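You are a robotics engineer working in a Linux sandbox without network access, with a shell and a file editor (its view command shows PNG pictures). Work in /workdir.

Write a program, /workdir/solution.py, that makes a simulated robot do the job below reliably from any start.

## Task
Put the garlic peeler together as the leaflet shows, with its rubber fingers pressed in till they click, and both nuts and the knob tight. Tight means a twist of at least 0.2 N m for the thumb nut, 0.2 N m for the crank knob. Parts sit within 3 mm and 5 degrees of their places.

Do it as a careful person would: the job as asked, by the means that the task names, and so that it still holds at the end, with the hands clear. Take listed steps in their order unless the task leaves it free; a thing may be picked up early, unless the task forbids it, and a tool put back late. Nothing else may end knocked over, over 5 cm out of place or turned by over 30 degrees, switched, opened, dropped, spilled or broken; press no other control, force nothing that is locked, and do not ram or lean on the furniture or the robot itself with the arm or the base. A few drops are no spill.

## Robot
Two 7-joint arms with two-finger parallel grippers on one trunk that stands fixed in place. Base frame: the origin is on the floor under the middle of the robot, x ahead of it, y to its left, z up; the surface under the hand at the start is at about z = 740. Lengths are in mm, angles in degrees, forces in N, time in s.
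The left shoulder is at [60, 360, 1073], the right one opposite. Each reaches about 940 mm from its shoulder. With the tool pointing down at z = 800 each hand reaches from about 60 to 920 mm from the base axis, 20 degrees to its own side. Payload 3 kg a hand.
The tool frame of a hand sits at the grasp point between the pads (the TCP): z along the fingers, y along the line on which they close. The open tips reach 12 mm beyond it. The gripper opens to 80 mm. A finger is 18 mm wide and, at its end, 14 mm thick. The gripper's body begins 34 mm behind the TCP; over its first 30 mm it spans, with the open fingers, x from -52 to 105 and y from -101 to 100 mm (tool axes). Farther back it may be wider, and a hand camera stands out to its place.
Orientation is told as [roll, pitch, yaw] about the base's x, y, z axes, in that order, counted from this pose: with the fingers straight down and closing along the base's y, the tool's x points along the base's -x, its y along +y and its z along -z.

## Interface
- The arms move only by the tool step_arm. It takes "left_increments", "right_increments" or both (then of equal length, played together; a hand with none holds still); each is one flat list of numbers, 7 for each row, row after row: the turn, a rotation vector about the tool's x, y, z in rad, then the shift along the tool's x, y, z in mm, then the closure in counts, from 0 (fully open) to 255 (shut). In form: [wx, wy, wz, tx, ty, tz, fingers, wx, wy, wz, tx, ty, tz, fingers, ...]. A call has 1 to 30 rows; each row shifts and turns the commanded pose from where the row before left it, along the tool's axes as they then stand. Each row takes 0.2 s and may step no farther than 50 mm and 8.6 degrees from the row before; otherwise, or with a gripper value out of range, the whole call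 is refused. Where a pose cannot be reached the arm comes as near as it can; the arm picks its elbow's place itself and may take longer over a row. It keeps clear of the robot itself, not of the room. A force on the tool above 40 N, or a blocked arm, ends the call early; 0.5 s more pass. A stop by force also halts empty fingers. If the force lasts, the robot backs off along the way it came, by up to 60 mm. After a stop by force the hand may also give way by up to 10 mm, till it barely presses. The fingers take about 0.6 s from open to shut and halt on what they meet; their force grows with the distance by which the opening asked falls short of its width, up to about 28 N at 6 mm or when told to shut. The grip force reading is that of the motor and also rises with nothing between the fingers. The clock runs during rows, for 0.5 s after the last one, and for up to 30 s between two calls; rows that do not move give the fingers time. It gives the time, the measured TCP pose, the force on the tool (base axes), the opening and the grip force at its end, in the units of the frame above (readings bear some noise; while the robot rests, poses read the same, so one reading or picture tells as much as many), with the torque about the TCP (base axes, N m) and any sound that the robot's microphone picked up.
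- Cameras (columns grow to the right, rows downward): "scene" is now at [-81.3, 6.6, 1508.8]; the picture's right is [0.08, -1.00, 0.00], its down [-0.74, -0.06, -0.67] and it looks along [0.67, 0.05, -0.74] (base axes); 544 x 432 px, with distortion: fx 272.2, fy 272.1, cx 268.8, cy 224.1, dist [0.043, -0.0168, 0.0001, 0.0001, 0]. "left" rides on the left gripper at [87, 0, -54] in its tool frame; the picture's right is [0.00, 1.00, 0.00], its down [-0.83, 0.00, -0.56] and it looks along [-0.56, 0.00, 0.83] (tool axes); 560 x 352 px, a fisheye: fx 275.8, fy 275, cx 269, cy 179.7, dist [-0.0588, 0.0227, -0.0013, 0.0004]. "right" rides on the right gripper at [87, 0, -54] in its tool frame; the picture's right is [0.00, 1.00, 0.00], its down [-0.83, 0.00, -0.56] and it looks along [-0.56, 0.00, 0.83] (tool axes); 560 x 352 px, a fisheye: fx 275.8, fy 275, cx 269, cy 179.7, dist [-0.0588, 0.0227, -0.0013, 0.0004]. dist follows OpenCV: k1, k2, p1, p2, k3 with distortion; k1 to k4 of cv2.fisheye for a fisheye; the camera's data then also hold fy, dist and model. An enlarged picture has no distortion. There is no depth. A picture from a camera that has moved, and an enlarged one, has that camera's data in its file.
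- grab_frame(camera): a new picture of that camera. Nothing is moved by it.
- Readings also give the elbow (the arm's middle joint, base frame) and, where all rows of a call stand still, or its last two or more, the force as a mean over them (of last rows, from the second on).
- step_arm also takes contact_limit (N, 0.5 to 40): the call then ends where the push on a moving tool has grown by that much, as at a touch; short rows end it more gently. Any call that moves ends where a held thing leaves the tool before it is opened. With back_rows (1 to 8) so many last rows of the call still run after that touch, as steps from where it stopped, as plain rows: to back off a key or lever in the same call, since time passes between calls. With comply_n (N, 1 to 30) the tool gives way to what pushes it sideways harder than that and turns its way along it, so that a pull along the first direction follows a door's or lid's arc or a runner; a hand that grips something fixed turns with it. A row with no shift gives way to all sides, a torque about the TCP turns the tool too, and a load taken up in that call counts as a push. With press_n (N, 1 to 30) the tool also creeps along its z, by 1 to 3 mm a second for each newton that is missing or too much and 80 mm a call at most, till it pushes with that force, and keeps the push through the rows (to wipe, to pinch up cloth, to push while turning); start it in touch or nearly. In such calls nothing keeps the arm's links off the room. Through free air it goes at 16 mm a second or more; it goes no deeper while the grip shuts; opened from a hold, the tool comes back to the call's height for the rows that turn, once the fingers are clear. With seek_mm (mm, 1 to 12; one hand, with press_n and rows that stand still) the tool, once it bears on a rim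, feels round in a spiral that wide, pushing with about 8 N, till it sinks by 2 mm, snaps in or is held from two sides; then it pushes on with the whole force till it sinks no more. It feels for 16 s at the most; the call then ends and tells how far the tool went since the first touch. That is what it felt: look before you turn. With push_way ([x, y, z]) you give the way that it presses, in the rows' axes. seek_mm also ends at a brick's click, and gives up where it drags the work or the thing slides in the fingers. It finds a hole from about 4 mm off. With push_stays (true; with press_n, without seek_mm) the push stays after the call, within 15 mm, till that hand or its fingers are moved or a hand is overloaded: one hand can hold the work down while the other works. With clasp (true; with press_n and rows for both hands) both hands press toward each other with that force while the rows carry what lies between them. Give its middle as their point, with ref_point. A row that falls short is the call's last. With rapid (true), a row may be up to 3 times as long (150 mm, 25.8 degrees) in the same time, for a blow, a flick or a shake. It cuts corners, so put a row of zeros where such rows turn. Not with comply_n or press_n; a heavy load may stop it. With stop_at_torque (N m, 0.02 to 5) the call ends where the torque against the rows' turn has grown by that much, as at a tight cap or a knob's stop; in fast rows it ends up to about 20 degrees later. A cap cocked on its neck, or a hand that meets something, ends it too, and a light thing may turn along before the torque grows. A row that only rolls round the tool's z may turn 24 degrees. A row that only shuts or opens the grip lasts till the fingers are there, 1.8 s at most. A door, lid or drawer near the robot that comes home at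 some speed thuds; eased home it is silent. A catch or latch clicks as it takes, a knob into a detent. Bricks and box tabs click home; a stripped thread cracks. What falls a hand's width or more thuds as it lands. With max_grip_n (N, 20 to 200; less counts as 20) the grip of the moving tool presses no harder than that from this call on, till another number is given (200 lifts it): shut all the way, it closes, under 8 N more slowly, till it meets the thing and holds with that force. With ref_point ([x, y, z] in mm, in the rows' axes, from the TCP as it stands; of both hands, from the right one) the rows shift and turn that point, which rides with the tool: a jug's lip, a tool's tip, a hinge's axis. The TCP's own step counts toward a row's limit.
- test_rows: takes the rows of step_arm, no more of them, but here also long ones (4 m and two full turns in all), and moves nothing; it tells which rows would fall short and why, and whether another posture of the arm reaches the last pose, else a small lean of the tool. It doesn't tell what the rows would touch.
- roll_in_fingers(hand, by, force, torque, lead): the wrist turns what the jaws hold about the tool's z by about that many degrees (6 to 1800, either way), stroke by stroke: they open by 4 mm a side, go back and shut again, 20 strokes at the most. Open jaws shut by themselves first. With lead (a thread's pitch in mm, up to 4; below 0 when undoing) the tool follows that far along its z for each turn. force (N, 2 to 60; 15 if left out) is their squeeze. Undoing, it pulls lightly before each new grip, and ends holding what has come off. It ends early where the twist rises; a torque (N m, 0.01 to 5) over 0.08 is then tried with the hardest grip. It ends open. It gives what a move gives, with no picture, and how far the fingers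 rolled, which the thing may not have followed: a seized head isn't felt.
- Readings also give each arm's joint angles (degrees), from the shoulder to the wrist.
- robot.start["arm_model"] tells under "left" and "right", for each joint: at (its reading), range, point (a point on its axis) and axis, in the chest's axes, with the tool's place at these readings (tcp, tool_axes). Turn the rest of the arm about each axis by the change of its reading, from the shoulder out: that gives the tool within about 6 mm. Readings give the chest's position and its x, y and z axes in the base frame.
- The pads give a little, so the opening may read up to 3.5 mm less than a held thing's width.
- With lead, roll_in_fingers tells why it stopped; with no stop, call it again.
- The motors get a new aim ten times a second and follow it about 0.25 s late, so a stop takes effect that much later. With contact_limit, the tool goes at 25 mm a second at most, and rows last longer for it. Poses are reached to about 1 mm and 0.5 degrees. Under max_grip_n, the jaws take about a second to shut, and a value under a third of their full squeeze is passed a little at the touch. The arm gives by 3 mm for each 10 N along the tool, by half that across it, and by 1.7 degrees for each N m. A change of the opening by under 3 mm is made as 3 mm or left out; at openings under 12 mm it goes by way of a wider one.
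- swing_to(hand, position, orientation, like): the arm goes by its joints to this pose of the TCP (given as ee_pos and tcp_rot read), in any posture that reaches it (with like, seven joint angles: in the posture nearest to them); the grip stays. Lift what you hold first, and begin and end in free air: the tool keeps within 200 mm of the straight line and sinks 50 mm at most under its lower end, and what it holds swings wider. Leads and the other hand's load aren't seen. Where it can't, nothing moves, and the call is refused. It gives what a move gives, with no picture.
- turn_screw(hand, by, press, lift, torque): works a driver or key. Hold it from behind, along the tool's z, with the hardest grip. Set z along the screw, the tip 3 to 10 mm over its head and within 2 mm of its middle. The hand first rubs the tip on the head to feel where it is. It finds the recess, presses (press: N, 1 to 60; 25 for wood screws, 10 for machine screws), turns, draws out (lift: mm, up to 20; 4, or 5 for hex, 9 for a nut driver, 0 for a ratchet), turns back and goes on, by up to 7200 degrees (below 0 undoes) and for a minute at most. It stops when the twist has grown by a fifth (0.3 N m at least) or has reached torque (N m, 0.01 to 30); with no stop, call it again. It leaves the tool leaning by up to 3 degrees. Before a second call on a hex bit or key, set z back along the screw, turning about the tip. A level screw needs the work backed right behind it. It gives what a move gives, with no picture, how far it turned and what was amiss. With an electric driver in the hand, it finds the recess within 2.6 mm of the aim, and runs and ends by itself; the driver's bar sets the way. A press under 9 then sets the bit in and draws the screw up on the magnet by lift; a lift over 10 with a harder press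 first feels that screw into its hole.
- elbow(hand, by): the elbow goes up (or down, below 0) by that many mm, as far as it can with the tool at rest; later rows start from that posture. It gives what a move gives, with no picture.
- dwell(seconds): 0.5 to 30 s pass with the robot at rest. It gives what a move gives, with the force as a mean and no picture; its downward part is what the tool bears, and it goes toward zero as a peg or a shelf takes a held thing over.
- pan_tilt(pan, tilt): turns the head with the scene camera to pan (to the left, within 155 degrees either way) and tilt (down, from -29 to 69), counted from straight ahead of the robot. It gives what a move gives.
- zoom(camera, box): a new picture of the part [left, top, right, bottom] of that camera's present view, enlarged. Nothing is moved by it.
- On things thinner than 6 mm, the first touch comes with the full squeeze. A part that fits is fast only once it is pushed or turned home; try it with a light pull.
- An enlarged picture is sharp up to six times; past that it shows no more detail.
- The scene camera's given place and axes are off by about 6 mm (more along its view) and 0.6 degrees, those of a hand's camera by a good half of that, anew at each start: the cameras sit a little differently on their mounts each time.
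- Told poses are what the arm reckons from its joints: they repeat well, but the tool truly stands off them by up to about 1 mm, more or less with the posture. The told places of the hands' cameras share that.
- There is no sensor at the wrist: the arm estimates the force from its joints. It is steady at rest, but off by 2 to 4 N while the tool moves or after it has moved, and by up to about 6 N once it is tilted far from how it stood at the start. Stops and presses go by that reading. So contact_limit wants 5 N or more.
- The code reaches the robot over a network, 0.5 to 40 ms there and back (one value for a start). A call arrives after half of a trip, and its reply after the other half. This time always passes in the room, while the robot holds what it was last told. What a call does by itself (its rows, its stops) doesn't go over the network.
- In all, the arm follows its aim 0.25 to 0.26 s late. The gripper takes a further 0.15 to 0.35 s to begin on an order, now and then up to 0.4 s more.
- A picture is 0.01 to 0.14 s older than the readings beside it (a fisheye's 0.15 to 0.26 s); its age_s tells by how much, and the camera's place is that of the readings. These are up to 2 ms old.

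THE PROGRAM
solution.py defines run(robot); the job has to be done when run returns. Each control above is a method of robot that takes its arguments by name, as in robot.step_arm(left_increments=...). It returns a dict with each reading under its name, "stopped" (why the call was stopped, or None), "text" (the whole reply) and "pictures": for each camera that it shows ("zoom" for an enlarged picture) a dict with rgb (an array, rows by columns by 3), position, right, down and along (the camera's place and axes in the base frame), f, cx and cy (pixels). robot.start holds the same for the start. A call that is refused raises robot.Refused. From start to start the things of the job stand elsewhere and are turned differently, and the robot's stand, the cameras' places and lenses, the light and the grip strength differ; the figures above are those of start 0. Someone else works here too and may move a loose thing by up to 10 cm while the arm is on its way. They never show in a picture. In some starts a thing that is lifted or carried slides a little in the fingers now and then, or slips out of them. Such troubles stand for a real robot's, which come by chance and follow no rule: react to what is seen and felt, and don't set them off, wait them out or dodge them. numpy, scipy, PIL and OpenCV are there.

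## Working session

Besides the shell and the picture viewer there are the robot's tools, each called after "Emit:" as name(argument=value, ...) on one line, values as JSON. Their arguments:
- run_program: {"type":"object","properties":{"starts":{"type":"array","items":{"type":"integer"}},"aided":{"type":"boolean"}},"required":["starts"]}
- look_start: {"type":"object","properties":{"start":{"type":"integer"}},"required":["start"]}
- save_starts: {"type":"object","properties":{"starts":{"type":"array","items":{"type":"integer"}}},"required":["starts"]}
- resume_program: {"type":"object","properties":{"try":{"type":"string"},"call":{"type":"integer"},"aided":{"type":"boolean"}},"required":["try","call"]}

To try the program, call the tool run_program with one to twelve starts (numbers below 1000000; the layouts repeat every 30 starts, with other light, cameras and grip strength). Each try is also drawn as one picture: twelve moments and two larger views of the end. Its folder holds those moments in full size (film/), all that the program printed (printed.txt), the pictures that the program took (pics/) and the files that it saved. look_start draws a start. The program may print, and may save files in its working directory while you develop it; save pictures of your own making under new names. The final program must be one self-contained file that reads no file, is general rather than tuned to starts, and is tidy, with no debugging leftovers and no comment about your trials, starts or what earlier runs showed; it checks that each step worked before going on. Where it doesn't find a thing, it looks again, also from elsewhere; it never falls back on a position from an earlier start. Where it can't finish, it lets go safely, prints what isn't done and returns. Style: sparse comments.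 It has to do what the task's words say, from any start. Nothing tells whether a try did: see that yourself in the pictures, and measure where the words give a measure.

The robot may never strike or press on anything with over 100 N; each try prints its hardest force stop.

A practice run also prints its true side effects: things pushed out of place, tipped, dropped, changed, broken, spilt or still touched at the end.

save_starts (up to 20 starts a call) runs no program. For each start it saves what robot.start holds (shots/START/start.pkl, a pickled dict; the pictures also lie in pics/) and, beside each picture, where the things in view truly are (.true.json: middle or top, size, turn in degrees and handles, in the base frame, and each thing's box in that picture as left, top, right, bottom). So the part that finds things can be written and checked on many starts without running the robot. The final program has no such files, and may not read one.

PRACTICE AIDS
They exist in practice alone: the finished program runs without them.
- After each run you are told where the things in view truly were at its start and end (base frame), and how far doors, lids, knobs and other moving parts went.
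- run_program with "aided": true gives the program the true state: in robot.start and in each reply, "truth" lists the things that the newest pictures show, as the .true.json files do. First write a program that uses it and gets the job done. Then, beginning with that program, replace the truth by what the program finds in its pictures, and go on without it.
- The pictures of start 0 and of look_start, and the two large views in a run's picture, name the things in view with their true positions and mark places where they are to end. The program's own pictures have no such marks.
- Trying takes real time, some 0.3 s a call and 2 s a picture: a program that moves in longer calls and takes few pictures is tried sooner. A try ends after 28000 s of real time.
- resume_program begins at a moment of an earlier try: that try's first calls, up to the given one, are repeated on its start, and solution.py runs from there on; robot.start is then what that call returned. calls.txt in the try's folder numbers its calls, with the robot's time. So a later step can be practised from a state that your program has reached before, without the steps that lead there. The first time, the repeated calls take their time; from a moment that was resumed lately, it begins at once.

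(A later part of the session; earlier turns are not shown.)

```bash
cd /workdir; cat src/e_plan.py src/f_job.py
```

```text
# ---------------------------------------------------------------- choosing grips

Grip = namedtuple('Grip', 'tool width cost')
Plan = namedtuple('Plan', 'arm grip pose goal cost')
PLAY = 10.0


def pinches(x, z, width, yaws=(0,), pitches=(0, 15, -12, 30), frame=np.eye(4), cost=0.0):
    rise = {p: 12 * np.cos(np.radians(p)) + 9 * np.sin(np.radians(abs(p))) - 12 for p in pitches}
    return [Grip(frame @ shift(x, 0, z + rise[p]) @ facing(yaw, p), width, cost + abs(p) / 25)
            for yaw in yaws for p in pitches]


def finger_pinches():
    """Across a lying finger or by its ends, also askew."""
    grips = []
    for skew in (0, 15, -15, 30, -30):
        width = 15 / np.cos(np.radians(skew)) + 18 * np.tan(np.radians(abs(skew)))
        for x in (0, 8, -7, 15):
            grips += pinches(x, 6.1, width, (skew, skew + 180), (0, 15, -12, 30, 42), LYING,
                             abs(skew) / 12 + abs(x) / 20)
    for skew in (0, 9, -9, 18, -18, 27, -27):
        for aside in (0, 3, -3) if abs(skew) < 20 else (0,):
            grips += pinches(aside, 6.1, 40, (0, 180), (0, 15, -12, 30), LYING @ turn('z', 90 + skew),
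                             0.3 + abs(skew) / 10 + abs(aside) / 5)
    return grips


GRIPS = {
    'pan': [Grip(shift(0, 75.6 * s, 20.5) @ facing(0, 0, -17 * s), 1.5, 0) for s in (1, -1)],
    'rotor': pinches(0, 26, 28, range(0, 60, 10)),
    'finger': pinches(-9, 6.1, 14, pitches=(0,), frame=LYING),
    'shaft': pinches(0, 59, 14, (0, 15, 30, 45), (0, 15, -12)),
    'drum': [Grip(shift(0, 67.1 * s, 71.5) @ facing(0, 44), 4.7, 0) for s in (1, -1)],
    'bar': [grip for x in (0, 20, -20, 40, -40) for grip in pinches(x, 13, 38, cost=abs(x) / 50)],
    'nut': pinches(0, 15.5, 27, pitches=(0,)),
    'bush': pinches(0, 23.5, 28),
    'crank': pinches(3, 13.7, 25.2, pitches=(0, -12)),
    'knob': pinches(0, 15.5, 27, pitches=(0,)),
}
# further grips that serve only to bring a part to a better place
SHIFTING_GRIPS = {
    'finger': finger_pinches(),
    'nut': pinches(0, 14, 28, (0, 15, 30, 45), (0, 15, -12, 30, 42), cost=0.2),
    'bush': pinches(0, 20, 28, pitches=(42,)),
    'crank': pinches(20, 13.7, 24, (0,), (0, -12)) + pinches(3, 13.7, 25.2, (0, 180), (15, 30))
             + pinches(HANDLE, 40, 22, range(0, 360, 30), cost=1.5),
    'knob': pinches(0, 15, 28, (0, 15, 30, 45), (0, 15, -12, 30, 42), cost=0.2),
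}
UPRIGHT_FINGER = Grip(shift(z=35) @ turn('x', 180), 14, 0)
SYMMETRY = {'pan': 15, 'rotor': 60, 'finger': 360, 'shaft': 60, 'drum': 15, 'bar': 180, 'nut': 60,
            'bush': 15, 'crank': 360, 'knob': 60}


def any_grip(thing):
    return GRIPS[thing.kind] + SHIFTING_GRIPS.get(thing.kind, [])


def turned(T, step):
    return [T @ turn('z', a) for a in range(0, 360, step)]


def suppose(thing, pose, question):
    """The answer to a question if the thing had that pose."""
    actual, thing.pose = thing.pose, pose
    try:
        return question()
    finally:
        thing.pose = actual


def effort(arm, tool, opening, thing, rise):
    """The cost of coming straight down to a pose, to take the thing or with the thing in hand."""
    gap = 30.0
    for z in (0, 12, 28, 50, 80, 120):
        gap = min(gap, arm.cell.clearance(shift(z=z) @ tool, opening, [thing]))
        if gap < 1:
            return np.inf
    failures = sum(norm(T[:3, 3] - tool[:3, 3]) < 5 and angle_between(T, tool) < 7 for T in arm.cell.shunned)
    return max(arm.strain(tool), arm.strain(shift(z=rise) @ tool)) + 3 / gap + 1.5 * failures


def easiest(arm, poses, grip, thing, rise=100, bound=np.inf):
    best = (bound, None)
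    for strain, T in sorted(((arm.strain(T @ grip.tool), T) for T in poses), key=lambda pair: pair[0]):
        if strain + 0.1 >= best[0]:
            break
        best = min(best, (effort(arm, T @ grip.tool, grip.width + PLAY, thing, rise), T), key=lambda pair: pair[0])
    return best


def choose(arms, thing, goals, grips, rise=100):
    """The best arm and grip for bringing a thing to one of the goals, or just for lifting it."""
    best = Plan(None, None, None, None, np.inf)
    poses = turned(thing.pose, SYMMETRY[thing.kind])
    for grip in sorted(grips, key=lambda grip: grip.cost):
        for arm in arms:
            bound = best.cost - grip.cost - 0.1
            if bound < 0.15:
                return best
            pick, pose = easiest(arm, poses, grip, thing, bound=bound)
            if pose is None:
                continue
            place, goal = easiest(arm, goals, grip, thing, rise, bound + 0.1 - pick) if goals else (0.1, pose)
            if goal is not None:
                best = Plan(arm, grip, pose, goal, pick + place + grip.cost)
    return best if best.arm else None


def viewpoint(arm, tool, subject, shape, T):
    """A clear pose, turned like the tool, from which the camera sees the shape well and steeply."""
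    centre, points = apply(T, shape.centre), apply(T, shape.points[::3])
    least = max(135, 2.3 * shape.radius)
    best = (np.inf, None)
    for extra, slant, aside in product((0, 35, 75, 130), (0, 12, 24), (0, 20, -20, 32, -32)):
        cost = extra / 250 + slant / 80 + abs(aside) / 120
        if cost >= best[0]:
            continue
        distance = least + extra
        angle = min(np.degrees(np.arctan(shape.radius / distance)) + 6 + slant, 45)
        ray = (turn('x', aside) @ turn('y', -angle))[:3, 2]
        U = shift(*(centre - apply(tool, arm.eye[:3, 3] + distance * ray))) @ tool
        cost += arm.strain(U) / 3
        if cost < best[0] and arm.room(U) > 12:
            view = arm.preview(U, subject)
            cost += 2 * (1 - view.unhidden(points, view.project(points)).mean())
            best = min(best, (cost, U), key=lambda pair: pair[0])
    if best[1] is None:
        raise Trouble(f'there is no place from which to look at the {subject.kind}')
    return best[1]


# ---------------------------------------------------------------- finding, taking and putting down

COUNTS = {'finger': 6, 'nut': 2}
FOUND = 0.45


class Workbench(Cell):
    def first(self, kind):
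        if not self.all(kind):
            raise Trouble(f'the {kind} is not to be seen')
        return self.all(kind)[0]

    def loose(self, kinds=GRIPS):
        return [thing for thing in self.things if thing.kind in kinds and not thing.fitted]

    def missing(self):
        return [kind for kind in PATCHES for _ in range(COUNTS.get(kind, 1) - len(self.all(kind)))]

    def scene_views(self):
        for arm in self.arms:
            arm.park()
        self.call('pan_tilt', pan=3, tilt=50)
        self.call('dwell', seconds=0.5)
        whole = View(self.robot.grab_frame(camera='scene')['pictures']['scene'], self.scene)
        views = []
        for xs in ((190, 560), (540, 980)):
            for ys in ((-660, -180), (-200, 280), (260, 740)):
                uv = whole.project([(x, y, z) for x in xs for y in ys for z in (TABLE, TABLE + 60)])
                low, high = np.maximum(uv.min(0) - 2, 0), np.minimum(uv.max(0) + 2, whole.rgb.shape[1::-1])
                views.append(View(self.zoom(self.scene, low, high), self.scene))
        return views

    def take_stock(self, views):
        """Renews what is known of the loose things."""
        self.top = Chart(views)
        self.things = [thing for thing in self.things if thing.fitted]
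        self.things += filter(None, [self.top.leaflet()])
        self.add_missing(self.top)

    def add_missing(self, chart):
        for thing in self.things:
            chart.account(thing)
        for kind in self.missing():
            thing = chart.find(kind)
            if thing:
                thing.riders = [part for part in belongings(thing) if not self.all(part.kind)]
                self.things += [thing] + thing.riders

    def look_around(self):
        """Searches with the hands' cameras for what the head's camera has not found."""
        for arm in self.arms:
            for x, y in ((720, 200), (440, 200), (440, 440), (720, 440)):
                centre = np.array([x, y * arm.sign, TABLE])
                tool = facing(0, -25)
                tool = shift(*(centre - (tool @ arm.eye @ shift(z=340))[:3, 3])) @ tool
                if self.missing() and arm.strain(tool) < 1.5 and arm.room(tool) > 25:
                    arm.travel(tool)
                    self.add_missing(Chart([arm.look(centre[None], 400, None)[0]]))
            arm.park()

    def survey(self):
        self.take_stock(self.scene_views())
        self.look_around()

    def get_bearings(self):
        """Finds everything, and the errors in the three cameras' mounts."""
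        views = self.scene_views()
        self.take_stock(views)
        marks = sorted([self.first('rotor'), self.first('block')], key=lambda thing: -thing.place[1])
        marks.append(self.first('base'))
        seen = [(self.top.clearest(thing.place), thing.shape, thing.pose) for thing in marks]
        for arm, thing in zip(self.arms, marks):
            self.calibrate_hand(arm, thing)
            if arm.sign * marks[2].place[1] >= 0:
                self.measure(arm, marks[2], facing(0))
            arm.park()
        misfit, _ = calibrate(self.scene, seen, [thing.pose for thing in marks])
        if misfit > 4:
            raise Trouble('the cameras disagree')
        self.take_stock(views)
        self.first('base').move(resting('base', *marks[2].place[:2], bearing(marks[2].pose[:, 0])))
        self.look_around()

    def calibrate_hand(self, arm, thing):
        sightings = []
        azimuth = arm.coordinates(thing.pose @ facing(0))[1]
        for yaw, pitch in ((60, 0), (0, 25), (-30, 0), (-120, 0)):
            tools = []
            for a, p in product((0, 20, -20), (0, -15, 15, -35)):
                tool = facing(azimuth + (yaw + a) * arm.sign, pitch + p)
                tool = shift(*(thing.place - apply(tool @ arm.eye, (0, 0, 140 + 1.3 * thing.shape.radius)))) @ tool
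                if arm.room(tool) > 25:
                    tools.append((arm.strain(tool) + abs(a) / 50 + abs(p) / 40, tool))
            cost, tool = min(tools, key=lambda pair: pair[0], default=(np.inf, None))
            if cost < np.inf:
                arm.travel(tool)
                view, _ = arm.look(apply(thing.pose, thing.shape.points), 14 if sightings else 35, thing)
                T, share = locate(view, thing.shape, thing.pose, 14 if sightings else 35, 6, (9, 9, 9, 1, 1, 3))
                if share < FOUND:
                    raise Lost(thing, 'is not where it was')
                thing.move(resting(thing.kind, *T[:2, 3], bearing(T[:, 0])))
                sightings.append((view, thing.shape, T))
        if len(sightings) >= 3:
            misfit, T = calibrate(arm.camera, sightings)
            if misfit < 1.5:
                return thing.move(T)
        raise Trouble(f'the {arm.side} camera could not be checked')

    def spot(self, arm, thing, span, sweep, shape=None, offset=np.eye(4), earlier=None):
        """Looks at a thing, or at a mark on it, from where the hand is; an earlier view adds the height."""
        shape = shape or thing.shape
        T = thing.pose @ offset
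        view, _ = arm.look(apply(T, shape.points), span + 4, thing)
        lying = lean(T) > 45
        twist = 3.0 if shape.period or lying else 0.01
        frame = shift(*apply(T, shape.centre))
        tries = [T, nudge(frame, (0, 0, 0, 0, 0, 180)) @ T] if lying and not thing.seen else [T]
        U, share = max((locate(view, shape, U, span, sweep * (twist > 1), (6, 6, 1, 0.01, 0.01, twist))
                        for U in tries), key=lambda fit: fit[1])
        if share < FOUND:
            raise Lost(thing, 'is not where it was')
        if earlier and norm(apply(U, shape.centre)[:2] - frame[:2, 3]) < 2.5:
            U, _ = refine([earlier, view], shape, U, frame, (6, 6, 3, 0.01, 0.01, twist), 1.5)
        if thing.fitted or thing.kind == 'base':
            U[2, 3] = T[2, 3]
        thing.move(U @ inv(offset))
        thing.seen = True
        return view

    def measure(self, arm, thing, tool, mark=None, offset=np.eye(4)):
        """Goes and looks, with the hand turned like the tool."""
        shape = SHAPES[mark or thing.kind]
        arm.travel(viewpoint(arm, tool, thing, shape, thing.pose @ offset))
        sweep = 30 if shape.period == 60 or thing.kind == 'finger' else 14
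        return self.spot(arm, thing, max(12, shape.radius / 4), sweep, shape, offset)

    def take(self, thing, planner):
        """Lifts a thing as the planner says, once it and its close neighbours have been seen from near by."""
        arm, grip, pose, _, _ = required(planner(self.arms), thing)
        arm.other.park()
        arm.open(grip.width + PLAY, wait=False)
        hand = apply(pose @ grip.tool, np.vstack(jaws(grip.width + PLAY) + [PALM]))
        for other in self.things:
            if other is not thing and other.shape and not other.seen and other.distance(hand).min() < 6:
                self.measure(arm, other, pose @ grip.tool)
        view = self.measure(arm, thing, pose @ grip.tool)
        plan = planner([arm])
        if not plan:
            return None
        grip, thing.pose = plan.grip, plan.pose
        arm.open(grip.width + PLAY, wait=False)
        rise = max(36, thing.bounds[1, 2] + 25 - (thing.pose @ grip.tool)[2, 3])
        arm.travel(shift(z=rise) @ thing.pose @ grip.tool)
        self.spot(arm, thing, 5, 5, earlier=view)
        self.grasp(arm, thing, grip, rise - 10)
        return plan

    def grasp(self, arm, thing, grip, rise):
        tool = thing.pose @ grip.tool
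        arm.glide(shift(z=rise) @ tool)
        arm.trim(shift(z=rise) @ tool)
        reached = arm.slide((0, 0, tool[2, 3] - arm.pose[2, 3]), 5, contact_limit=9)
        if reached or arm.pose[2, 3] - tool[2, 3] < 2.5:
            arm.shut()
        if abs(arm.width - grip.width) > 5:
            self.shunned.append(tool)
            self.let_go(arm, grip.width + PLAY)
            raise Lost(thing, 'could not be gripped')
        for other in self.things:
            other.riders = [rider for rider in other.riders if rider is not thing]
        for rider in thing.riders:
            rider.fitted = True
        arm.load, arm.hold = thing, inv(arm.pose) @ thing.pose
        thing.origin, thing.riders = thing.pose, []
        arm.slide((0, 0, 25), 6, 0)
        arm.slide((0, 0, 15), 10, 3)

    def check_hold(self, arm):
        """Sees how the part sits in the fingers."""
        thing = arm.load
        view, tool = arm.look(apply(arm.pose @ arm.hold, thing.shape.points), 10, thing)
        twist = 3.0 if thing.shape.period or thing.kind == 'finger' else 1.0
        T, share = locate(view, thing.shape, tool @ arm.hold, 3, 3, (3, 2, 0.3, 1, 2, twist), tool)
        if share < 0.6 or norm(apply(T - tool @ arm.hold, thing.shape.centre)) > 2.5:
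            slid = locate(view, thing.shape, tool @ arm.hold, 10, 20, (4, 4, 1, 1, 1, 6), tool @ turn('x', 90))
            T, share = max((T, share), slid, key=lambda fit: fit[1])
        if share < FOUND:
            raise Trouble(f'the {thing.kind} has shifted in the hand')
        arm.hold = inv(tool) @ T

    def lower(self, arm, goal, contact):
        """Lowers the load until it is in its place or bears on something."""
        tool = goal @ inv(arm.hold)
        arm.glide(shift(z=contact + 3.5) @ tool, 8)
        arm.trim(shift(z=contact + 3.5) @ tool, arm.hold[:3, 3])
        arm.slide((0, 0, tool[2, 3] - 1.5 - arm.pose[2, 3]), 1.5, contact_limit=9)

    def let_go(self, arm, opening):
        arm.open(opening)
        arm.slide((0, 0, 20), 7, 0)
        arm.slide((0, 0, 25), rest=3)

    def put_down(self, arm, goal):
        thing = arm.load
        arm.travel(shift(z=30) @ goal @ inv(arm.hold))
        self.lower(arm, goal, 16)
        self.let_go(arm, arm.girth + PLAY)
        thing.pose, thing.seen = shift(z=goal[2, 3] - thing.place[2]) @ thing.pose, False

    def put_back(self, arm):
        """Puts the load down where it came from, or else on a free spot."""
        thing, grip = arm.load, Grip(inv(arm.hold), arm.girth, 0)
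        _, goal = easiest(arm, turned(thing.origin, SYMMETRY[thing.kind]), grip, thing)
        for T in self.free_spots(thing) if goal is None else ():
            if thing.kind == 'finger':
                T = shift(z=-3) @ T @ turn('y', -55)
            _, goal = easiest(arm, turned(T, 30 if thing.kind == 'finger' else SYMMETRY[thing.kind]), grip, thing)
            if goal is not None:
                break
        else:
            goal = thing.origin if goal is None else goal
        self.put_down(arm, goal)

    def free_spots(self, thing):
        """Poses on the bare table, the roomiest and handiest first."""
        middle = (thing.cloud.min(0) + thing.cloud.max(0)) / 2
        spots = []
        for yaw in range(0, SYMMETRY[thing.kind], 45) if SYMMETRY[thing.kind] > 60 else (0,):
            T = resting(thing.kind, 0, 0, yaw)
            T = shift(*-apply(T, middle)[:2]) @ T
            area = np.vstack([apply(T, thing.cloud[::2]) * (s, s, 1) for s in (1, 0.6, 0.2)])
            for x in range(300, 721, 30):
                for y in range(-420, 421, 30):
                    gap = self.gap(area + (x, y, 0), [thing])
                    if gap > 10 and self.top.on_table(ring(thing.radius + 30, TABLE, x, y)):
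                        cost = np.hypot(x - 480, y) / 400 + norm(thing.place[:2] - (x, y)) / 800 - gap / 40
                        spots.append((cost + 0.25 * self.luck.random(), shift(x, y) @ T))
        return [T for _, T in sorted(spots, key=lambda spot: spot[0])]

    def set_aside(self, thing, usable):
        """Moves a thing to a free spot at which it is usable."""
        arms = [arm for arm in self.arms if choose([arm], thing, None, any_grip(thing))]
        if not arms:
            return self.make_room(thing)
        for T in self.free_spots(thing)[:150]:
            def planner(arms):
                return choose(arms, thing, turned(T, SYMMETRY[thing.kind]), any_grip(thing))

            then = suppose(thing, T, usable)
            if then and then.cost < 2 and planner(arms):
                plan = self.take(thing, planner)
                return plan and self.put_down(plan.arm, plan.goal)
        raise Trouble(f'there is no spot for the {thing.kind}')

    def make_room(self, thing):
        """Moves a neighbour that keeps the hands from a thing."""
        def grippable(part):
            return choose(self.arms, part, None, any_grip(part))

        for other in sorted(self.loose(), key=lambda other: other.distance(thing.place[None])[0])[1:6]:
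            if suppose(other, shift(), lambda: grippable(thing)) and grippable(other):
                return self.set_aside(other, lambda: grippable(thing) and grippable(other))
        raise Trouble(f'the {thing.kind} is out of reach')


def required(plan, thing):
    if not plan:
        raise Trouble(f'the {thing.kind} is out of reach')
    return plan
```

```bash
cd /workdir; cat src/g_steps.py; ls dev runs
```

```text
# ---------------------------------------------------------------- the steps of the leaflet

STEPS = ['pan', 'rotor'] + ['finger'] * 6 + ['shaft', 'drum', 'bar', 'nut', 'nut', 'bush', 'crank', 'knob']
THREADED = ('nut', 'knob')
PITCH = 1.5

# What a part is centred by, and its height over the table. Counted from its place: how high it is clear of all,
# where it can first meet something, and how far it has to sink by a light touch. Last, the push that it gets.
Seat = namedtuple('Seat', 'on height clear contact entered push')
SEATS = {
    'pan': Seat('base', 14, 38, 11, 8, 0),
    'rotor': Seat('base', 25, 27, 17, 3, 18),
    'finger': Seat('rotor', 27, 16, 8, 5.5, 30),
    'shaft': Seat('rotor', 45.5, 30, 14.1, 3, 20),
    'drum': Seat('rotor', 18.5, 124, 18, 8, 0),
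    'bar': Seat('base', 92, 50, 24, 3, 12),
    'nut': Seat('base', 102, 24, 14, 11.5, 10),
    'bush': Seat('bar', 92, 50, 28, 3, 28),
    'crank': Seat('shaft', 110, 32, 11, 3, 20),
    'knob': Seat('shaft', 122, 22, 11, 9.5, 10),
}
CRANK_STOP = shift(77, -27.5, 144) @ facing(180, -80)


class Assembly(Workbench):
    def support(self, kind):
        return next((thing for thing in self.all(SEATS[kind].on) if thing.fitted), self.first('base'))

    def goals(self, kind):
        """The poses that a part of this kind may take next."""
        support = self.support(kind)
        T = flat(*support.place[:2], TABLE + SEATS[kind].height, bearing(support.pose[:, 0]))
        if kind in COUNTS:
            places = [T @ shift(*p) for p in (ROTOR_HOLES if kind == 'finger' else ((POST, 0), (-POST, 0)))]
            taken = [thing.place for thing in self.all(kind) if thing.fitted]
            places = [U for U in places if all(norm(U[:2, 3] - p[:2]) > 15 for p in taken)]
            return turned(max(places, key=lambda U: U[0, 3]), 15)
        return turned(T, {'crank': 60, 'knob': 20}.get(kind, SYMMETRY[kind]))

    def best_goal(self, arm, thing, grip):
        return easiest(arm, self.goals(thing.kind), grip, thing, SEATS[thing.kind].clear + 20)[1]

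    def planner(self, thing, arms):
        if thing.kind != 'finger':
            return choose(arms, thing, self.goals(thing.kind), GRIPS[thing.kind], SEATS[thing.kind].clear + 20)
        givers = [arm for arm in arms if self.best_goal(arm.other, thing, UPRIGHT_FINGER) is not None]
        return choose(givers, thing, None, GRIPS['finger'])

    def clear_ahead(self, thing):
        """Sets aside what could no longer be gripped with this part in its place."""
        goal = self.goals(thing.kind)[0]
        for other in self.loose():
            def grippable():
                return choose(self.arms, other, None, any_grip(other))

            near = other.kind != thing.kind and norm(other.place - goal[:3, 3]) < 260
            if near and not suppose(thing, goal, grippable) and grippable():
                self.set_aside(other, lambda: suppose(thing, goal, lambda: self.planner(other, self.arms)))

    def fetch(self, kind):
        """Gets a part of this kind into the hand that will fit it."""
        if not self.loose([kind]):
            raise Trouble(f'a {kind} is not to be seen')
        if kind in ('pan', 'shaft', 'drum', 'bar'):
            self.clear_ahead(self.first(kind))
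        for _ in range(4):
            plans = {thing: self.planner(thing, self.arms) for thing in self.loose([kind])}
            thing = min(plans, key=lambda thing: plans[thing].cost if plans[thing] else np.inf)
            if not plans[thing]:
                self.set_aside(thing, lambda: self.planner(thing, self.arms))
                continue
            plan = self.take(thing, lambda arms: self.planner(thing, arms))
            if plan:
                return self.hand_over(plan.arm) if kind == 'finger' else plan.arm
        raise Trouble(f'the {kind} is out of reach')

    def hand_over(self, giver):
        """Passes a finger to the other hand, which takes it from behind so that it can press it in."""
        taker, thing = giver.other, giver.load
        for z, x in [(z, x) for z in range(830, 980, 30) for x in (470, 430, 510)]:
            offer = shift(x, 0, z) @ facing(-90 * giver.sign, -45)
            reach = offer @ giver.hold @ UPRIGHT_FINGER.tool
            if giver.room(offer) > 15 and min(self.clearance(reach @ shift(*back), 30, [thing])
                                              for back in ((0, 0, 0), (-45, 0, -70))) > 15:
                break
        giver.travel(offer)
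        self.check_hold(giver)
        thing.pose = giver.pose @ giver.hold
        taker.open(28, wait=False)
        taker.travel(thing.pose @ UPRIGHT_FINGER.tool @ shift(z=-130))
        try:
            self.receive(taker, thing)
        except Trouble:
            taker.open(28)
            taker.withdraw(100)
            taker.park()
            raise
        giver.open(28)
        taker.load = thing
        giver.withdraw(120)
        giver.park()
        return taker

    def receive(self, taker, thing):
        reach, views = thing.pose @ UPRIGHT_FINGER.tool, []
        for back in ((-45, 0, -70), (0, 0, -30)):
            taker.glide(reach @ shift(*back), 30)
            views.append(taker.look(apply(thing.pose, thing.shape.points), 8, thing)[0])
            thing.pose, share = locate(views[-1], thing.shape, thing.pose, 4, 0, (3, 3, 1.5, 1, 1, 0.01), reach)
            if share < FOUND:
                raise Trouble('the finger is not seen by the other hand')
        thing.pose, _ = refine(views, thing.shape, thing.pose, reach, (3, 3, 3, 2, 2, 0.01), 1.5)
        reach = thing.pose @ UPRIGHT_FINGER.tool
        taker.glide(reach @ shift(z=-22))
        taker.trim(reach @ shift(z=-22))
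        if not taker.slide(reach[:3, 3] - taker.pose[:3, 3], 4, contact_limit=8):
            raise Trouble('the hands met')
        taker.hold = inv(taker.pose) @ thing.pose
        taker.shut()
        if taker.width < 8:
            raise Trouble('the other hand missed the finger')

    def sight_seat(self, arm, kind, goal):
        """Measures what the part is to sit on; returns the goal as corrected."""
        support, tool = self.support(kind), goal @ inv(arm.hold)
        relative = inv(support.pose) @ goal
        if kind == 'bar':
            ends = []
            for x in (-POST, POST):
                self.measure(arm, support, tool, 'stud', shift(x))
                ends.append(apply(support.pose, (x, 0, 0)))
            support.move(flat(*np.mean(ends, 0), bearing(ends[1] - ends[0])))
        else:
            marks = {'pan': ('boss',), 'rotor': ('boss',), 'nut': ('stud', shift(relative[0, 3])),
                     'bush': ('bearing',), 'knob': ('stud', shift(z=-28.5))}
            self.measure(arm, support, tool, *marks.get(kind, ()))
        return support.pose @ relative

    def insert(self, arm):
        """Brings the load down into its place, or onto its thread; returns that place."""
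        thing = arm.load
        seat = SEATS[thing.kind]
        for _ in range(3):
            self.check_hold(arm)
            goal = self.best_goal(arm, thing, Grip(inv(arm.hold), arm.girth, 0))
            if goal is None:
                break
            goal = self.sight_seat(arm, thing.kind, goal)
            arm.travel(shift(z=seat.clear) @ goal @ inv(arm.hold))
            self.check_hold(arm)
            if thing.kind in THREADED and (norm(arm.hold[:2, 3]) > 2.5 or lean(arm.hold) < 175):
                break
            arm.glide(shift(z=seat.clear) @ goal @ inv(arm.hold))
            self.snapped = False
            self.lower(arm, goal, seat.contact)
            if seat.push and thing.place[2] - goal[2, 3] > seat.entered:
                arm.play([], 3, press_n=seat.push, seek_mm=3, push_way=[float(v) for v in -arm.pose[2, :3]])
                arm.aim = arm.pose
            if thing.place[2] - goal[2, 3] < seat.entered and self.press_home(arm, goal):
                return goal
            arm.slide((0, 0, goal[2, 3] + seat.clear - thing.place[2]), 5, 3)
        raise Trouble(f'the {thing.kind} does not go in')

    def press_home(self, arm, goal):
        thing = arm.load
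        if thing.kind in THREADED or not SEATS[thing.kind].push:
            return True
        arm.press(SEATS[thing.kind].push)
        if thing.kind != 'finger':
            return True
        if not self.snapped:
            arm.press(37)
        return self.snapped or thing.place[2] - goal[2, 3] < 0.5

    def crank_stop(self, helper):
        """A pose in which the shut jaws keep the crank from going round, near the line of the posts."""
        base = self.first('base').pose
        base = base @ turn('z', 0 if base[1, 0] * helper.sign > 0 else 180)
        for a in sorted(range(-90, 91, 6), key=abs):
            stop = base @ turn('z', a) @ CRANK_STOP
            way = [stop @ shift(z=-back) for back in (0, 20, 50, 110)]
            if all(self.clearance(T, 0) > 2 and helper.strain(T) < 2 for T in way):
                return stop
        raise Trouble('the crank cannot be held')

    def screw_on(self, arm, goal):
        """Turns the load down its thread and tightens it; for the knob the other hand holds the crank."""
        helper = arm.other if arm.load.kind == 'knob' else None
        if not helper:
            return self.turn_down(arm, goal)
        stop = self.crank_stop(helper)
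        helper.counts = 255
        helper.travel(stop @ shift(z=-110))
        try:
            helper.slide(stop[:3, 3] - helper.pose[:3, 3], 8, contact_limit=8)
            self.turn_down(arm, goal)
        finally:
            helper.withdraw(110)
            helper.park()

    def turn_down(self, arm, goal):
        thing, left = arm.load, arm.load.place[2] - goal[2, 3]
        upright = arm.coordinates(goal @ GRIPS[thing.kind][0].tool) * (1, 1, 1, 0, 0, 0) + (0, 0, 0, 0, 0, 40)
        for _ in range(7):
            arm.open(42, wait=False)
            reply = self.call('roll_in_fingers', hand=arm.side, by=720, force=25, torque=0.28, lead=PITCH)
            left -= PITCH * reply.get('fingers rolled', 720) / 360
            arm.glide(shift(z=max(left, 0)) @ arm.from_coordinates(upright))
            if (reply['stopped'] or left < 0.5) and all(arm.twist() > 0.26 for _ in range(2)):
                return
        self.let_go(arm, 42)
        raise Trouble(f'the {thing.kind} does not get tight')

    def fit(self, kind):
        for _ in range(2):
            arm = self.fetch(kind)
            thing = arm.load
            goal = self.insert(arm)
            if kind in THREADED:
                self.screw_on(arm, goal)
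            self.let_go(arm, arm.girth + PLAY + 2)
            thing.pose = goal
            self.spot(arm, thing, 9, 30 if kind in THREADED else 6)
            if norm(thing.place - goal[:3, 3]) < 4.5 or kind == 'finger':
                thing.pose = shift(z=goal[2, 3] - thing.place[2]) @ thing.pose
                thing.fitted = self.support(kind).fitted = True
                return self.support(kind).riders.append(thing)
        raise Trouble(f'the {kind} does not sit in its place')

    def persist(self, step, *arguments):
        """Does a step; after trouble it frees the hands, looks at the table anew and tries again."""
        for attempt in range(7):
            try:
                if attempt:
                    self.free_hands()
                    self.survey()
                return step(*arguments)
            except (Trouble, self.robot.Refused) as trouble:
                print(f'Trouble: {trouble}')
        raise Trouble('giving up')

    def free_hands(self):
        for arm in self.arms:
            if arm.load:
                arm.other.park()
                self.put_back(arm)
        for arm in self.arms:
            arm.park()


def run(robot):
    job = Assembly(robot)
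    done = 0
    try:
        job.persist(job.get_bearings)
        for kind in STEPS:
            job.persist(job.fit, kind)
            done += 1
    except Trouble:
        print('Not done:', ', '.join(STEPS[done:]))
    job.persist(job.free_hands)
dev:
cal0.pkl
dry.py
e1.py
e2.py
e3.py
e4.py
e5.py
hook.py
lg.py
mk.py
mk.sh
mock.py
mount0.pkl
ov.py
pf.py
pf2.py
truth.py
tv.py
vis0.py
xlib.py

runs:
002_start0
003_start0
004_start0
005_start0
006_start0
007_start0
007_start13
007_start14
007_start15
007_start16
007_start17
007_start18
007_start2
007_start3
007_start6
007_start7
007_start8
008_start0
009_start0
010_start0
011_start0
012_start0
013_start0
014_start0
015_start0
016_start0
017_start0
018_start0
019_start0
020_start0
021_start0
022_start0
023_start0
024_start1
024_start10
024_start11
024_start12
024_start19
024_start4
024_start5
024_start9
025_start0
025_start13
025_start3
025_start5
026_start0
026_start13
026_start3
026_start5
```

```bash
cd /workdir; cat dev/hook.py dev/mk.py dev/lg.py dev/ov.py dev/truth.py; cat /tmp/sv.py; ls runs/026_start0 | head -50
```

```text
# ======== DEV HOOKS
import os, pickle, json, time, traceback
from scipy.spatial.transform import Rotation
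np.set_printoptions(suppress=True, linewidth=160, precision=2)
class _D: n=0; k=0; t0=time.time(); job=None; truth=None; keys=0; known={}; sv=0
def _desc(T): return '%s yaw %.1f lean %.1f'%(T[:3,3].round(1),bearing(T[:,2] if 60<lean(T)<120 else T[:,0]),lean(T))
def _name(shape): return next((k for k,s in SHAPES.items() if s is shape),'?')
def _truth(tr):
    for t in (tr if isinstance(tr,list) else tr.get('things',[])):
        p=np.array(t.get('centre') or t.get('top') or (0,0,0),float); n=t.get('name'); old=_D.known.setdefault(n,[])
        held=[a.load for a in _D.job.arms if a.load] if _D.job else []
        if not any(norm(p-q)<3 for q in old) and not any(norm(h.place-p)<70 for h in held):
            if _D.n>12: print('  TRUTH',{k:v for k,v in t.items() if k not in('box','handles','size')})
            old.append(p)
class _Robot:
    def __init__(s,r): s.r=r; s.start=r.start; s.Refused=r.Refused; _D.truth=r.start.get('truth')
    def __getattr__(s,name):
        def f(**a):
            out=getattr(s.r,name)(**a); _D.n+=1
            if out.get('truth'): _truth(out['truth'])
            if name=='roll_in_fingers' and not _D.keys: _D.keys=1; print('  keys',[k for k in out if 'left' not in k and 'right' not in k])
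            if name in('zoom','grab_frame'): return out
            h=a.get('hand') or ('left' if 'left_increments' in a else 'right')
            extra=[l for l in out['text'].split('\n') if not l.startswith(('t:','left','right','chest','head pan','stops so far'))]
            opts={k:v for k,v in a.items() if 'increments' not in k}
            if VERBOSE or extra or out['stopped'] or (opts and name!='pan_tilt'):
                e=(np.array(out[h+'_ee_pos'])-_D.job.arms[h=='right'].aim[:3,3]).round(1).tolist() if _D.job else ''
                print(('  #%d t%.0f %s %s %s p%s e%s F%s w%.1f %s %s'%(_D.n,out['t'],name.replace('step_arm',''),h[0],opts or '',out[h+'_ee_pos'],e,np.round(out[h+'_force']).astype(int).tolist(),out[h+'_grip_width'],np.round(out[h+'_joint angles']).astype(int).tolist() if VERBOSE and len(a.get(h+'_increments',''))>70 and not opts or name in('elbow','swing_to','roll_in_fingers') else '',' | '.join(extra))).replace(', ',' '))
            return out
        return f
def _save(view,shape,T,T0,label):
    im=np.clip(view.rgb*1.3,0,255).astype(np.uint8)
    for u in view.outline(shape,T,200)[1]: cv2.circle(im,(int(u[0]*8),int(u[1]*8)),8,(0,255,255),-1,cv2.LINE_AA,3)
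    cv2.putText(im,label,(4,16),0,.55,(255,255,255),2); cv2.putText(im,label,(4,16),0,.55,(0,0,0),1)
    os.makedirs('o',exist_ok=True); cv2.imwrite('o/%03d.jpg'%_D.k,im[...,::-1])
_locate=locate
def locate(view,shape,T,span,sweep,slack,frame=None):
    U,share=_locate(view,shape,T,span,sweep,slack,frame)
    if view.camera.name!='scene':
        _D.k+=1; F=shift(*apply(T,shape.centre)) if frame is None else frame
        d=inv(F)@U@inv(T)@F; who=traceback.extract_stack()[-2].name.strip('<>')
        if who=='genexpr': who='spot'
        _save(view,shape,U,T,'%d %s %s %s %.2f'%(_D.k,view.camera.name,who,_name(shape),share))
        st=dict(view.__dict__); st.pop('image'); st['camera']=(view.camera.name,view.camera.mount); st['rgb']=cv2.imencode('.png',view.rgb)[1]
        pickle.dump((st,_name(shape),T,span,sweep,slack,frame,U),open('o/%03d.pkl'%_D.k,'wb'))
        print('  [%d] %s %s %s share %.2f d%s r%s -> %s'%(_D.k,view.camera.name[0],who,_name(shape),share,d[:3,3].round(1),Rotation.from_matrix(d[:3,:3]).as_rotvec(degrees=True).round(1),_desc(U)))
    return U,share
_refine=refine
def refine(views,shape,T,frame,slack,reach):
    U,share=_refine(views,shape,T,frame,slack,reach)
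    if len(views)>1: print('      both %.2f d%s -> %s'%(share,(inv(frame)@U@inv(T)@frame)[:3,3].round(1),_desc(U)))
    return U,share
_calibrate=calibrate
def calibrate(camera,sightings,known=None):
    r=_calibrate(camera,sightings,known); m=camera.mount
    print('  calib',camera.name,'misfit %.2f'%r[0],m[:3,3],Rotation.from_matrix(m[:3,:3]).as_rotvec(degrees=True),_desc(r[1])); return r
def _dump(job,step):
    th=job.things
    st=dict(step=step,call=_D.n,things=[(t.kind,t.pose.tolist(),t.fitted,[th.index(r) for r in t.riders if r in th]) for t in th],seen=[t.seen for t in th],scene=job.scene.mount.tolist(),
        arms=[(a.camera.mount.tolist(),a.eye.tolist(),a.counts,a.parked,a.home.tolist()) for a in job.arms],table=cv2.convexHull(cv2.findNonZero(job.top.table)).tolist(),
        start={k:job.robot.start[k] for k in('arm_model','chest position')},lens=[{k:np.array(v).tolist() for k,v in a.lens.items() if k!='rgb'} for a in job.arms])
    json.dump(st,open('state%02d.json'%step,'w'))
def _load(robot,st):
    robot.start=dict(robot.start); robot.start.update(st['start'])
    robot.start['pictures']={s:dict(l,rgb=np.zeros((352,560,3),np.uint8)) for s,l in zip(('left','right'),st['lens'])}
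    job=Assembly(robot); _D.n=st['call']
    job.things=[Thing(k,np.array(p)) for k,p,f,r in st['things']]
    for t,(k,p,f,r) in zip(job.things,st['things']): t.fitted=f; t.riders=[job.things[i] for i in r]
    for t,v in zip(job.things,st.get('seen',[])): t.seen=v
    job.scene.mount=np.array(st['scene'])
    for a,(m,e,c,p,h) in zip(job.arms,st['arms']): a.camera.mount=np.array(m); a.eyes=[np.array(e)]*20; a.counts=c; a.parked=p; a.home=np.array(h)
    job.top=Chart.__new__(Chart); job.top.table=np.zeros(Chart.SIZE[::-1],np.uint8); cv2.fillConvexPoly(job.top.table,np.array(st['table'],np.int32),1)
    return job
import builtins
_log=open('log.txt','w')
def print(*a,**k):
    builtins.print(*a,file=_log,flush=True)
    if not str(a[0]).startswith(('  ','things','==')): builtins.print(*a)
def _wrap(cls,name,say):
    f=getattr(cls,name)
    def g(self,*a,**k):
        r=f(self,*a,**k); m=say(self,r,*a)
        if m: print('  >',m)
        return r
    setattr(cls,name,g)
def _left(arm,goal): return 'left %s tilt %.1f F%s'%(((arm.pose@arm.hold)[:3,3]-goal[:3,3]).round(1),lean(arm.pose@arm.hold@inv(goal)),arm.read('force'))
_wrap(Workbench,'lower',lambda s,r,arm,goal,c:'lower '+_left(arm,goal))
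_wrap(Assembly,'press_home',lambda s,r,arm,goal:'pressed %s snap %s '%(r,s.snapped)+_left(arm,goal))
_wrap(Arm,'twist',lambda s,r:'twist %.2f'%r)
_wrap(Workbench,'grasp',lambda s,r,arm,th,grip,rise:'grasp %s %s w%.1f/%.1f cost %.1f gap %.1f'%(th.kind,th.origin[:3,3].round(),arm.width,grip.width,grip.cost,s.clearance(th.origin@grip.tool,grip.width+PLAY,[th])))
_wrap(Workbench,'put_down',lambda s,r,arm,goal:'put down at %s'%goal[:3,3].round())
_wrap(Workbench,'look_around',lambda s,r:'things %s missing %s'%([(t.kind,t.place.round().astype(int).tolist()[:2]) for t in s.things if not t.fitted],s.missing()))
_sv=Workbench.scene_views
def _scene_views(self):
    vs=_sv(self); _D.sv+=1
    pickle.dump(dict(views=[dict(rgb=cv2.imencode('.png',v.rgb)[1],told=v.told,f=v.f,centre=v.centre) for v in vs],mount=self.scene.mount,things=[(t.kind,t.pose,t.fitted) for t in self.things]),open('survey%02d.pkl'%_D.sv,'wb'))
    return vs
Workbench.scene_views=_scene_views
def _traced(f):
    def g(*a):
        try: return f(*a)
        except Exception as e:
            print('  !!',repr(e),' < '.join('%s:%d'%(x.name,x.lineno) for x in traceback.extract_tb(e.__traceback__)[:0:-1])); raise
    return g
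def run(robot):
    robot=_Robot(robot)
    try:
        if STATE: job=_D.job=_load(robot,STATE)
        else:
            job=_D.job=Assembly(robot); job.persist(_traced(job.get_bearings))
        for i in range(STATE['step'] if STATE else 0,LAST):
            _dump(job,i); _D.step=i; print('== step',i,STEPS[i],'call',_D.n,'t %.0f'%job.reading['t'],'real %.0f'%(time.time()-_D.t0))
            if i in globals().get('SURVEYS',()): job.scene_views()
            job.persist(_traced(job.fit),STEPS[i])
        _dump(job,LAST); job.free_hands(); print('all done, real %.0f'%(time.time()-_D.t0))
    except Exception:
        print('step',getattr(_D,'step',-1),traceback.format_exc()[-500:])
import sys,glob,json
# usage: mk.py final | mk.py LAST [statefile] [v]
src=''.join(open(f).read() for f in sorted(glob.glob('/workdir/src/[a-z]_*.py')))
a=sys.argv[1:]
if a[0]!='final':
    st=next((json.load(open(x)) for x in a if x.endswith('.json')),None)
    for x in a:
        if x.startswith('from='): st['step']=int(x[5:])
    src+=open('/workdir/dev/hook.py').read()+'\nLAST=%d\nVERBOSE=%s\nSTATE=%r\n'%(int(a[0]),'v' in a,st)
    for x in a:
        if x.endswith('.py'): src+=open(x).read()
    if st: print('resume call',st['call'])
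open('/workdir/solution.py','w').write(src); compile(src,'solution.py','exec')
import sys,glob,re
# lg.py RUN_startS [pattern before after]
d=sorted(glob.glob('/workdir/runs/%s'%sys.argv[1]))[0]; L=open(d+'/log.txt').read().split('\n')
def short(l):
    l=re.sub(r'stopped in row (\d+) \(\w+ hand\): the force on the tool changed by as much.*',r'CONTACT@\1',l)
    l=re.sub(r'stops so far: \d+ the hardest at \d+ N( \| )?','',l)
    l=re.sub(r"'|; the commanded pose.*|push_way.*?\]|calibrate_| lean 0.0",'',l).replace('contact_limit: ','c').replace('share ','')
    return re.sub(' +',' ',l)[:int(sys.argv[5]) if len(sys.argv)>5 else 170]
b,a=(int(x) for x in sys.argv[3:5]) if len(sys.argv)>3 else (0,0)
last=-1
for i,l in enumerate(L):
    if re.search(sys.argv[2],l):
        if (a or b) and i-b>last+1: print('..')
        for k in range(max(i-b,last+1),min(len(L),i+a+1)): print(short(L[k])); last=k
import sys,glob; sys.path[:0]=['/workdir']
from mont import mont
d=sorted(glob.glob('/workdir/runs/%s*'%sys.argv[1]))[0]; ks=[]
for x in sys.argv[2:]:
    a,_,b=x.partition('-'); ks+=range(int(a),int(b or a)+1)
cols=2 if len(ks)<=4 else 3 if len(ks)<=6 else 4 if len(ks)<=12 else 5
mont('/workdir/v/a.png',['%s/o/%03d.jpg'%(d,k) for k in ks],cols,min(1,1500/560/cols))
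import glob,pickle,json,time,sys
exec(''.join(open(f).read() for f in sorted(glob.glob('/workdir/src/[a-z]_*.py'))))
np.set_printoptions(suppress=True,precision=1,linewidth=170)
NAMES={'peeler base':'base','skin pan':'pan','peeler rotor':'rotor','drive shaft':'shaft','peeling drum':'drum','bearing bar':'bar','brass bush':'bush','peeler crank':'crank','rubber finger':'finger','thumb nut':'nut'}
def surveyed(s):
    class R: start=pickle.load(open(f'/workdir/shots/{s}/start.pkl','rb'))
    job=Assembly(R()); f=f'/tmp/sv{s}.pkl'
    import os
    if os.path.exists(f):
        th,tab=pickle.load(open(f,'rb')); job.things=[Thing(k,p) for k,p in th]; job.top=Chart.__new__(Chart); job.top.table=tab
    else:
        P=pickle.load(open(glob.glob(f'/workdir/runs/007_start{s}/pics.pkl')[0] if glob.glob(f'/workdir/runs/007_start{s}/pics.pkl') else f'/workdir/runs/024_start{s}/pics.pkl','rb')); job.take_stock([View(p,job.scene) for p in P[1:]])
        pickle.dump(([(t.kind,t.pose) for t in job.things],job.top.table),open(f,'wb'))
    return job
def load(run,k):
    st,name,T,span,sweep,slack,frame,U=pickle.load(open(sorted(glob.glob('/workdir/runs/%s*/o/%03d.pkl'%(run,k)))[0],'rb'))
    v=View.__new__(View); v.__dict__.update(st); c=Camera(st['camera'][0]); c.mount=st['camera'][1]; v.camera=c
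    v.rgb=cv2.imdecode(st['rgb'],1); v.image=cv2.GaussianBlur(v.rgb.astype(np.float32),(0,0),1.0)
    return v,name,T,span,sweep,slack,frame,U
def state(path,s):
    class R: start=pickle.load(open(f'/workdir/shots/{s}/start.pkl','rb'))
    st=json.load(open(path)); job=Assembly(R())
    job.things=[Thing(k,np.array(p)) for k,p,f,r in st['things']]
    for t,(k,p,f,r) in zip(job.things,st['things']): t.fitted=f; t.riders=[job.things[i] for i in r]
    job.top=Chart.__new__(Chart); job.top.table=np.zeros(Chart.SIZE[::-1],np.uint8); cv2.fillConvexPoly(job.top.table,np.array(st['table'],np.int32),1)
    return job
SURVEYS=(1,8,10,13)
calls.txt
film
film.png
log.txt
o
pics
printed.txt
solution.py
state00.json
state01.json
state02.json
state03.json
state04.json
state05.json
state06.json
state07.json
state08.json
state09.json
state10.json
state11.json
state12.json
state13.json
state14.json
survey01.pkl
survey02.pkl
survey03.pkl
survey04.pkl
survey05.pkl
survey06.pkl
survey07.pkl
survey08.pkl
survey09.pkl
survey10.pkl
survey11.pkl
survey12.pkl
survey13.pkl
survey14.pkl
survey15.pkl
```

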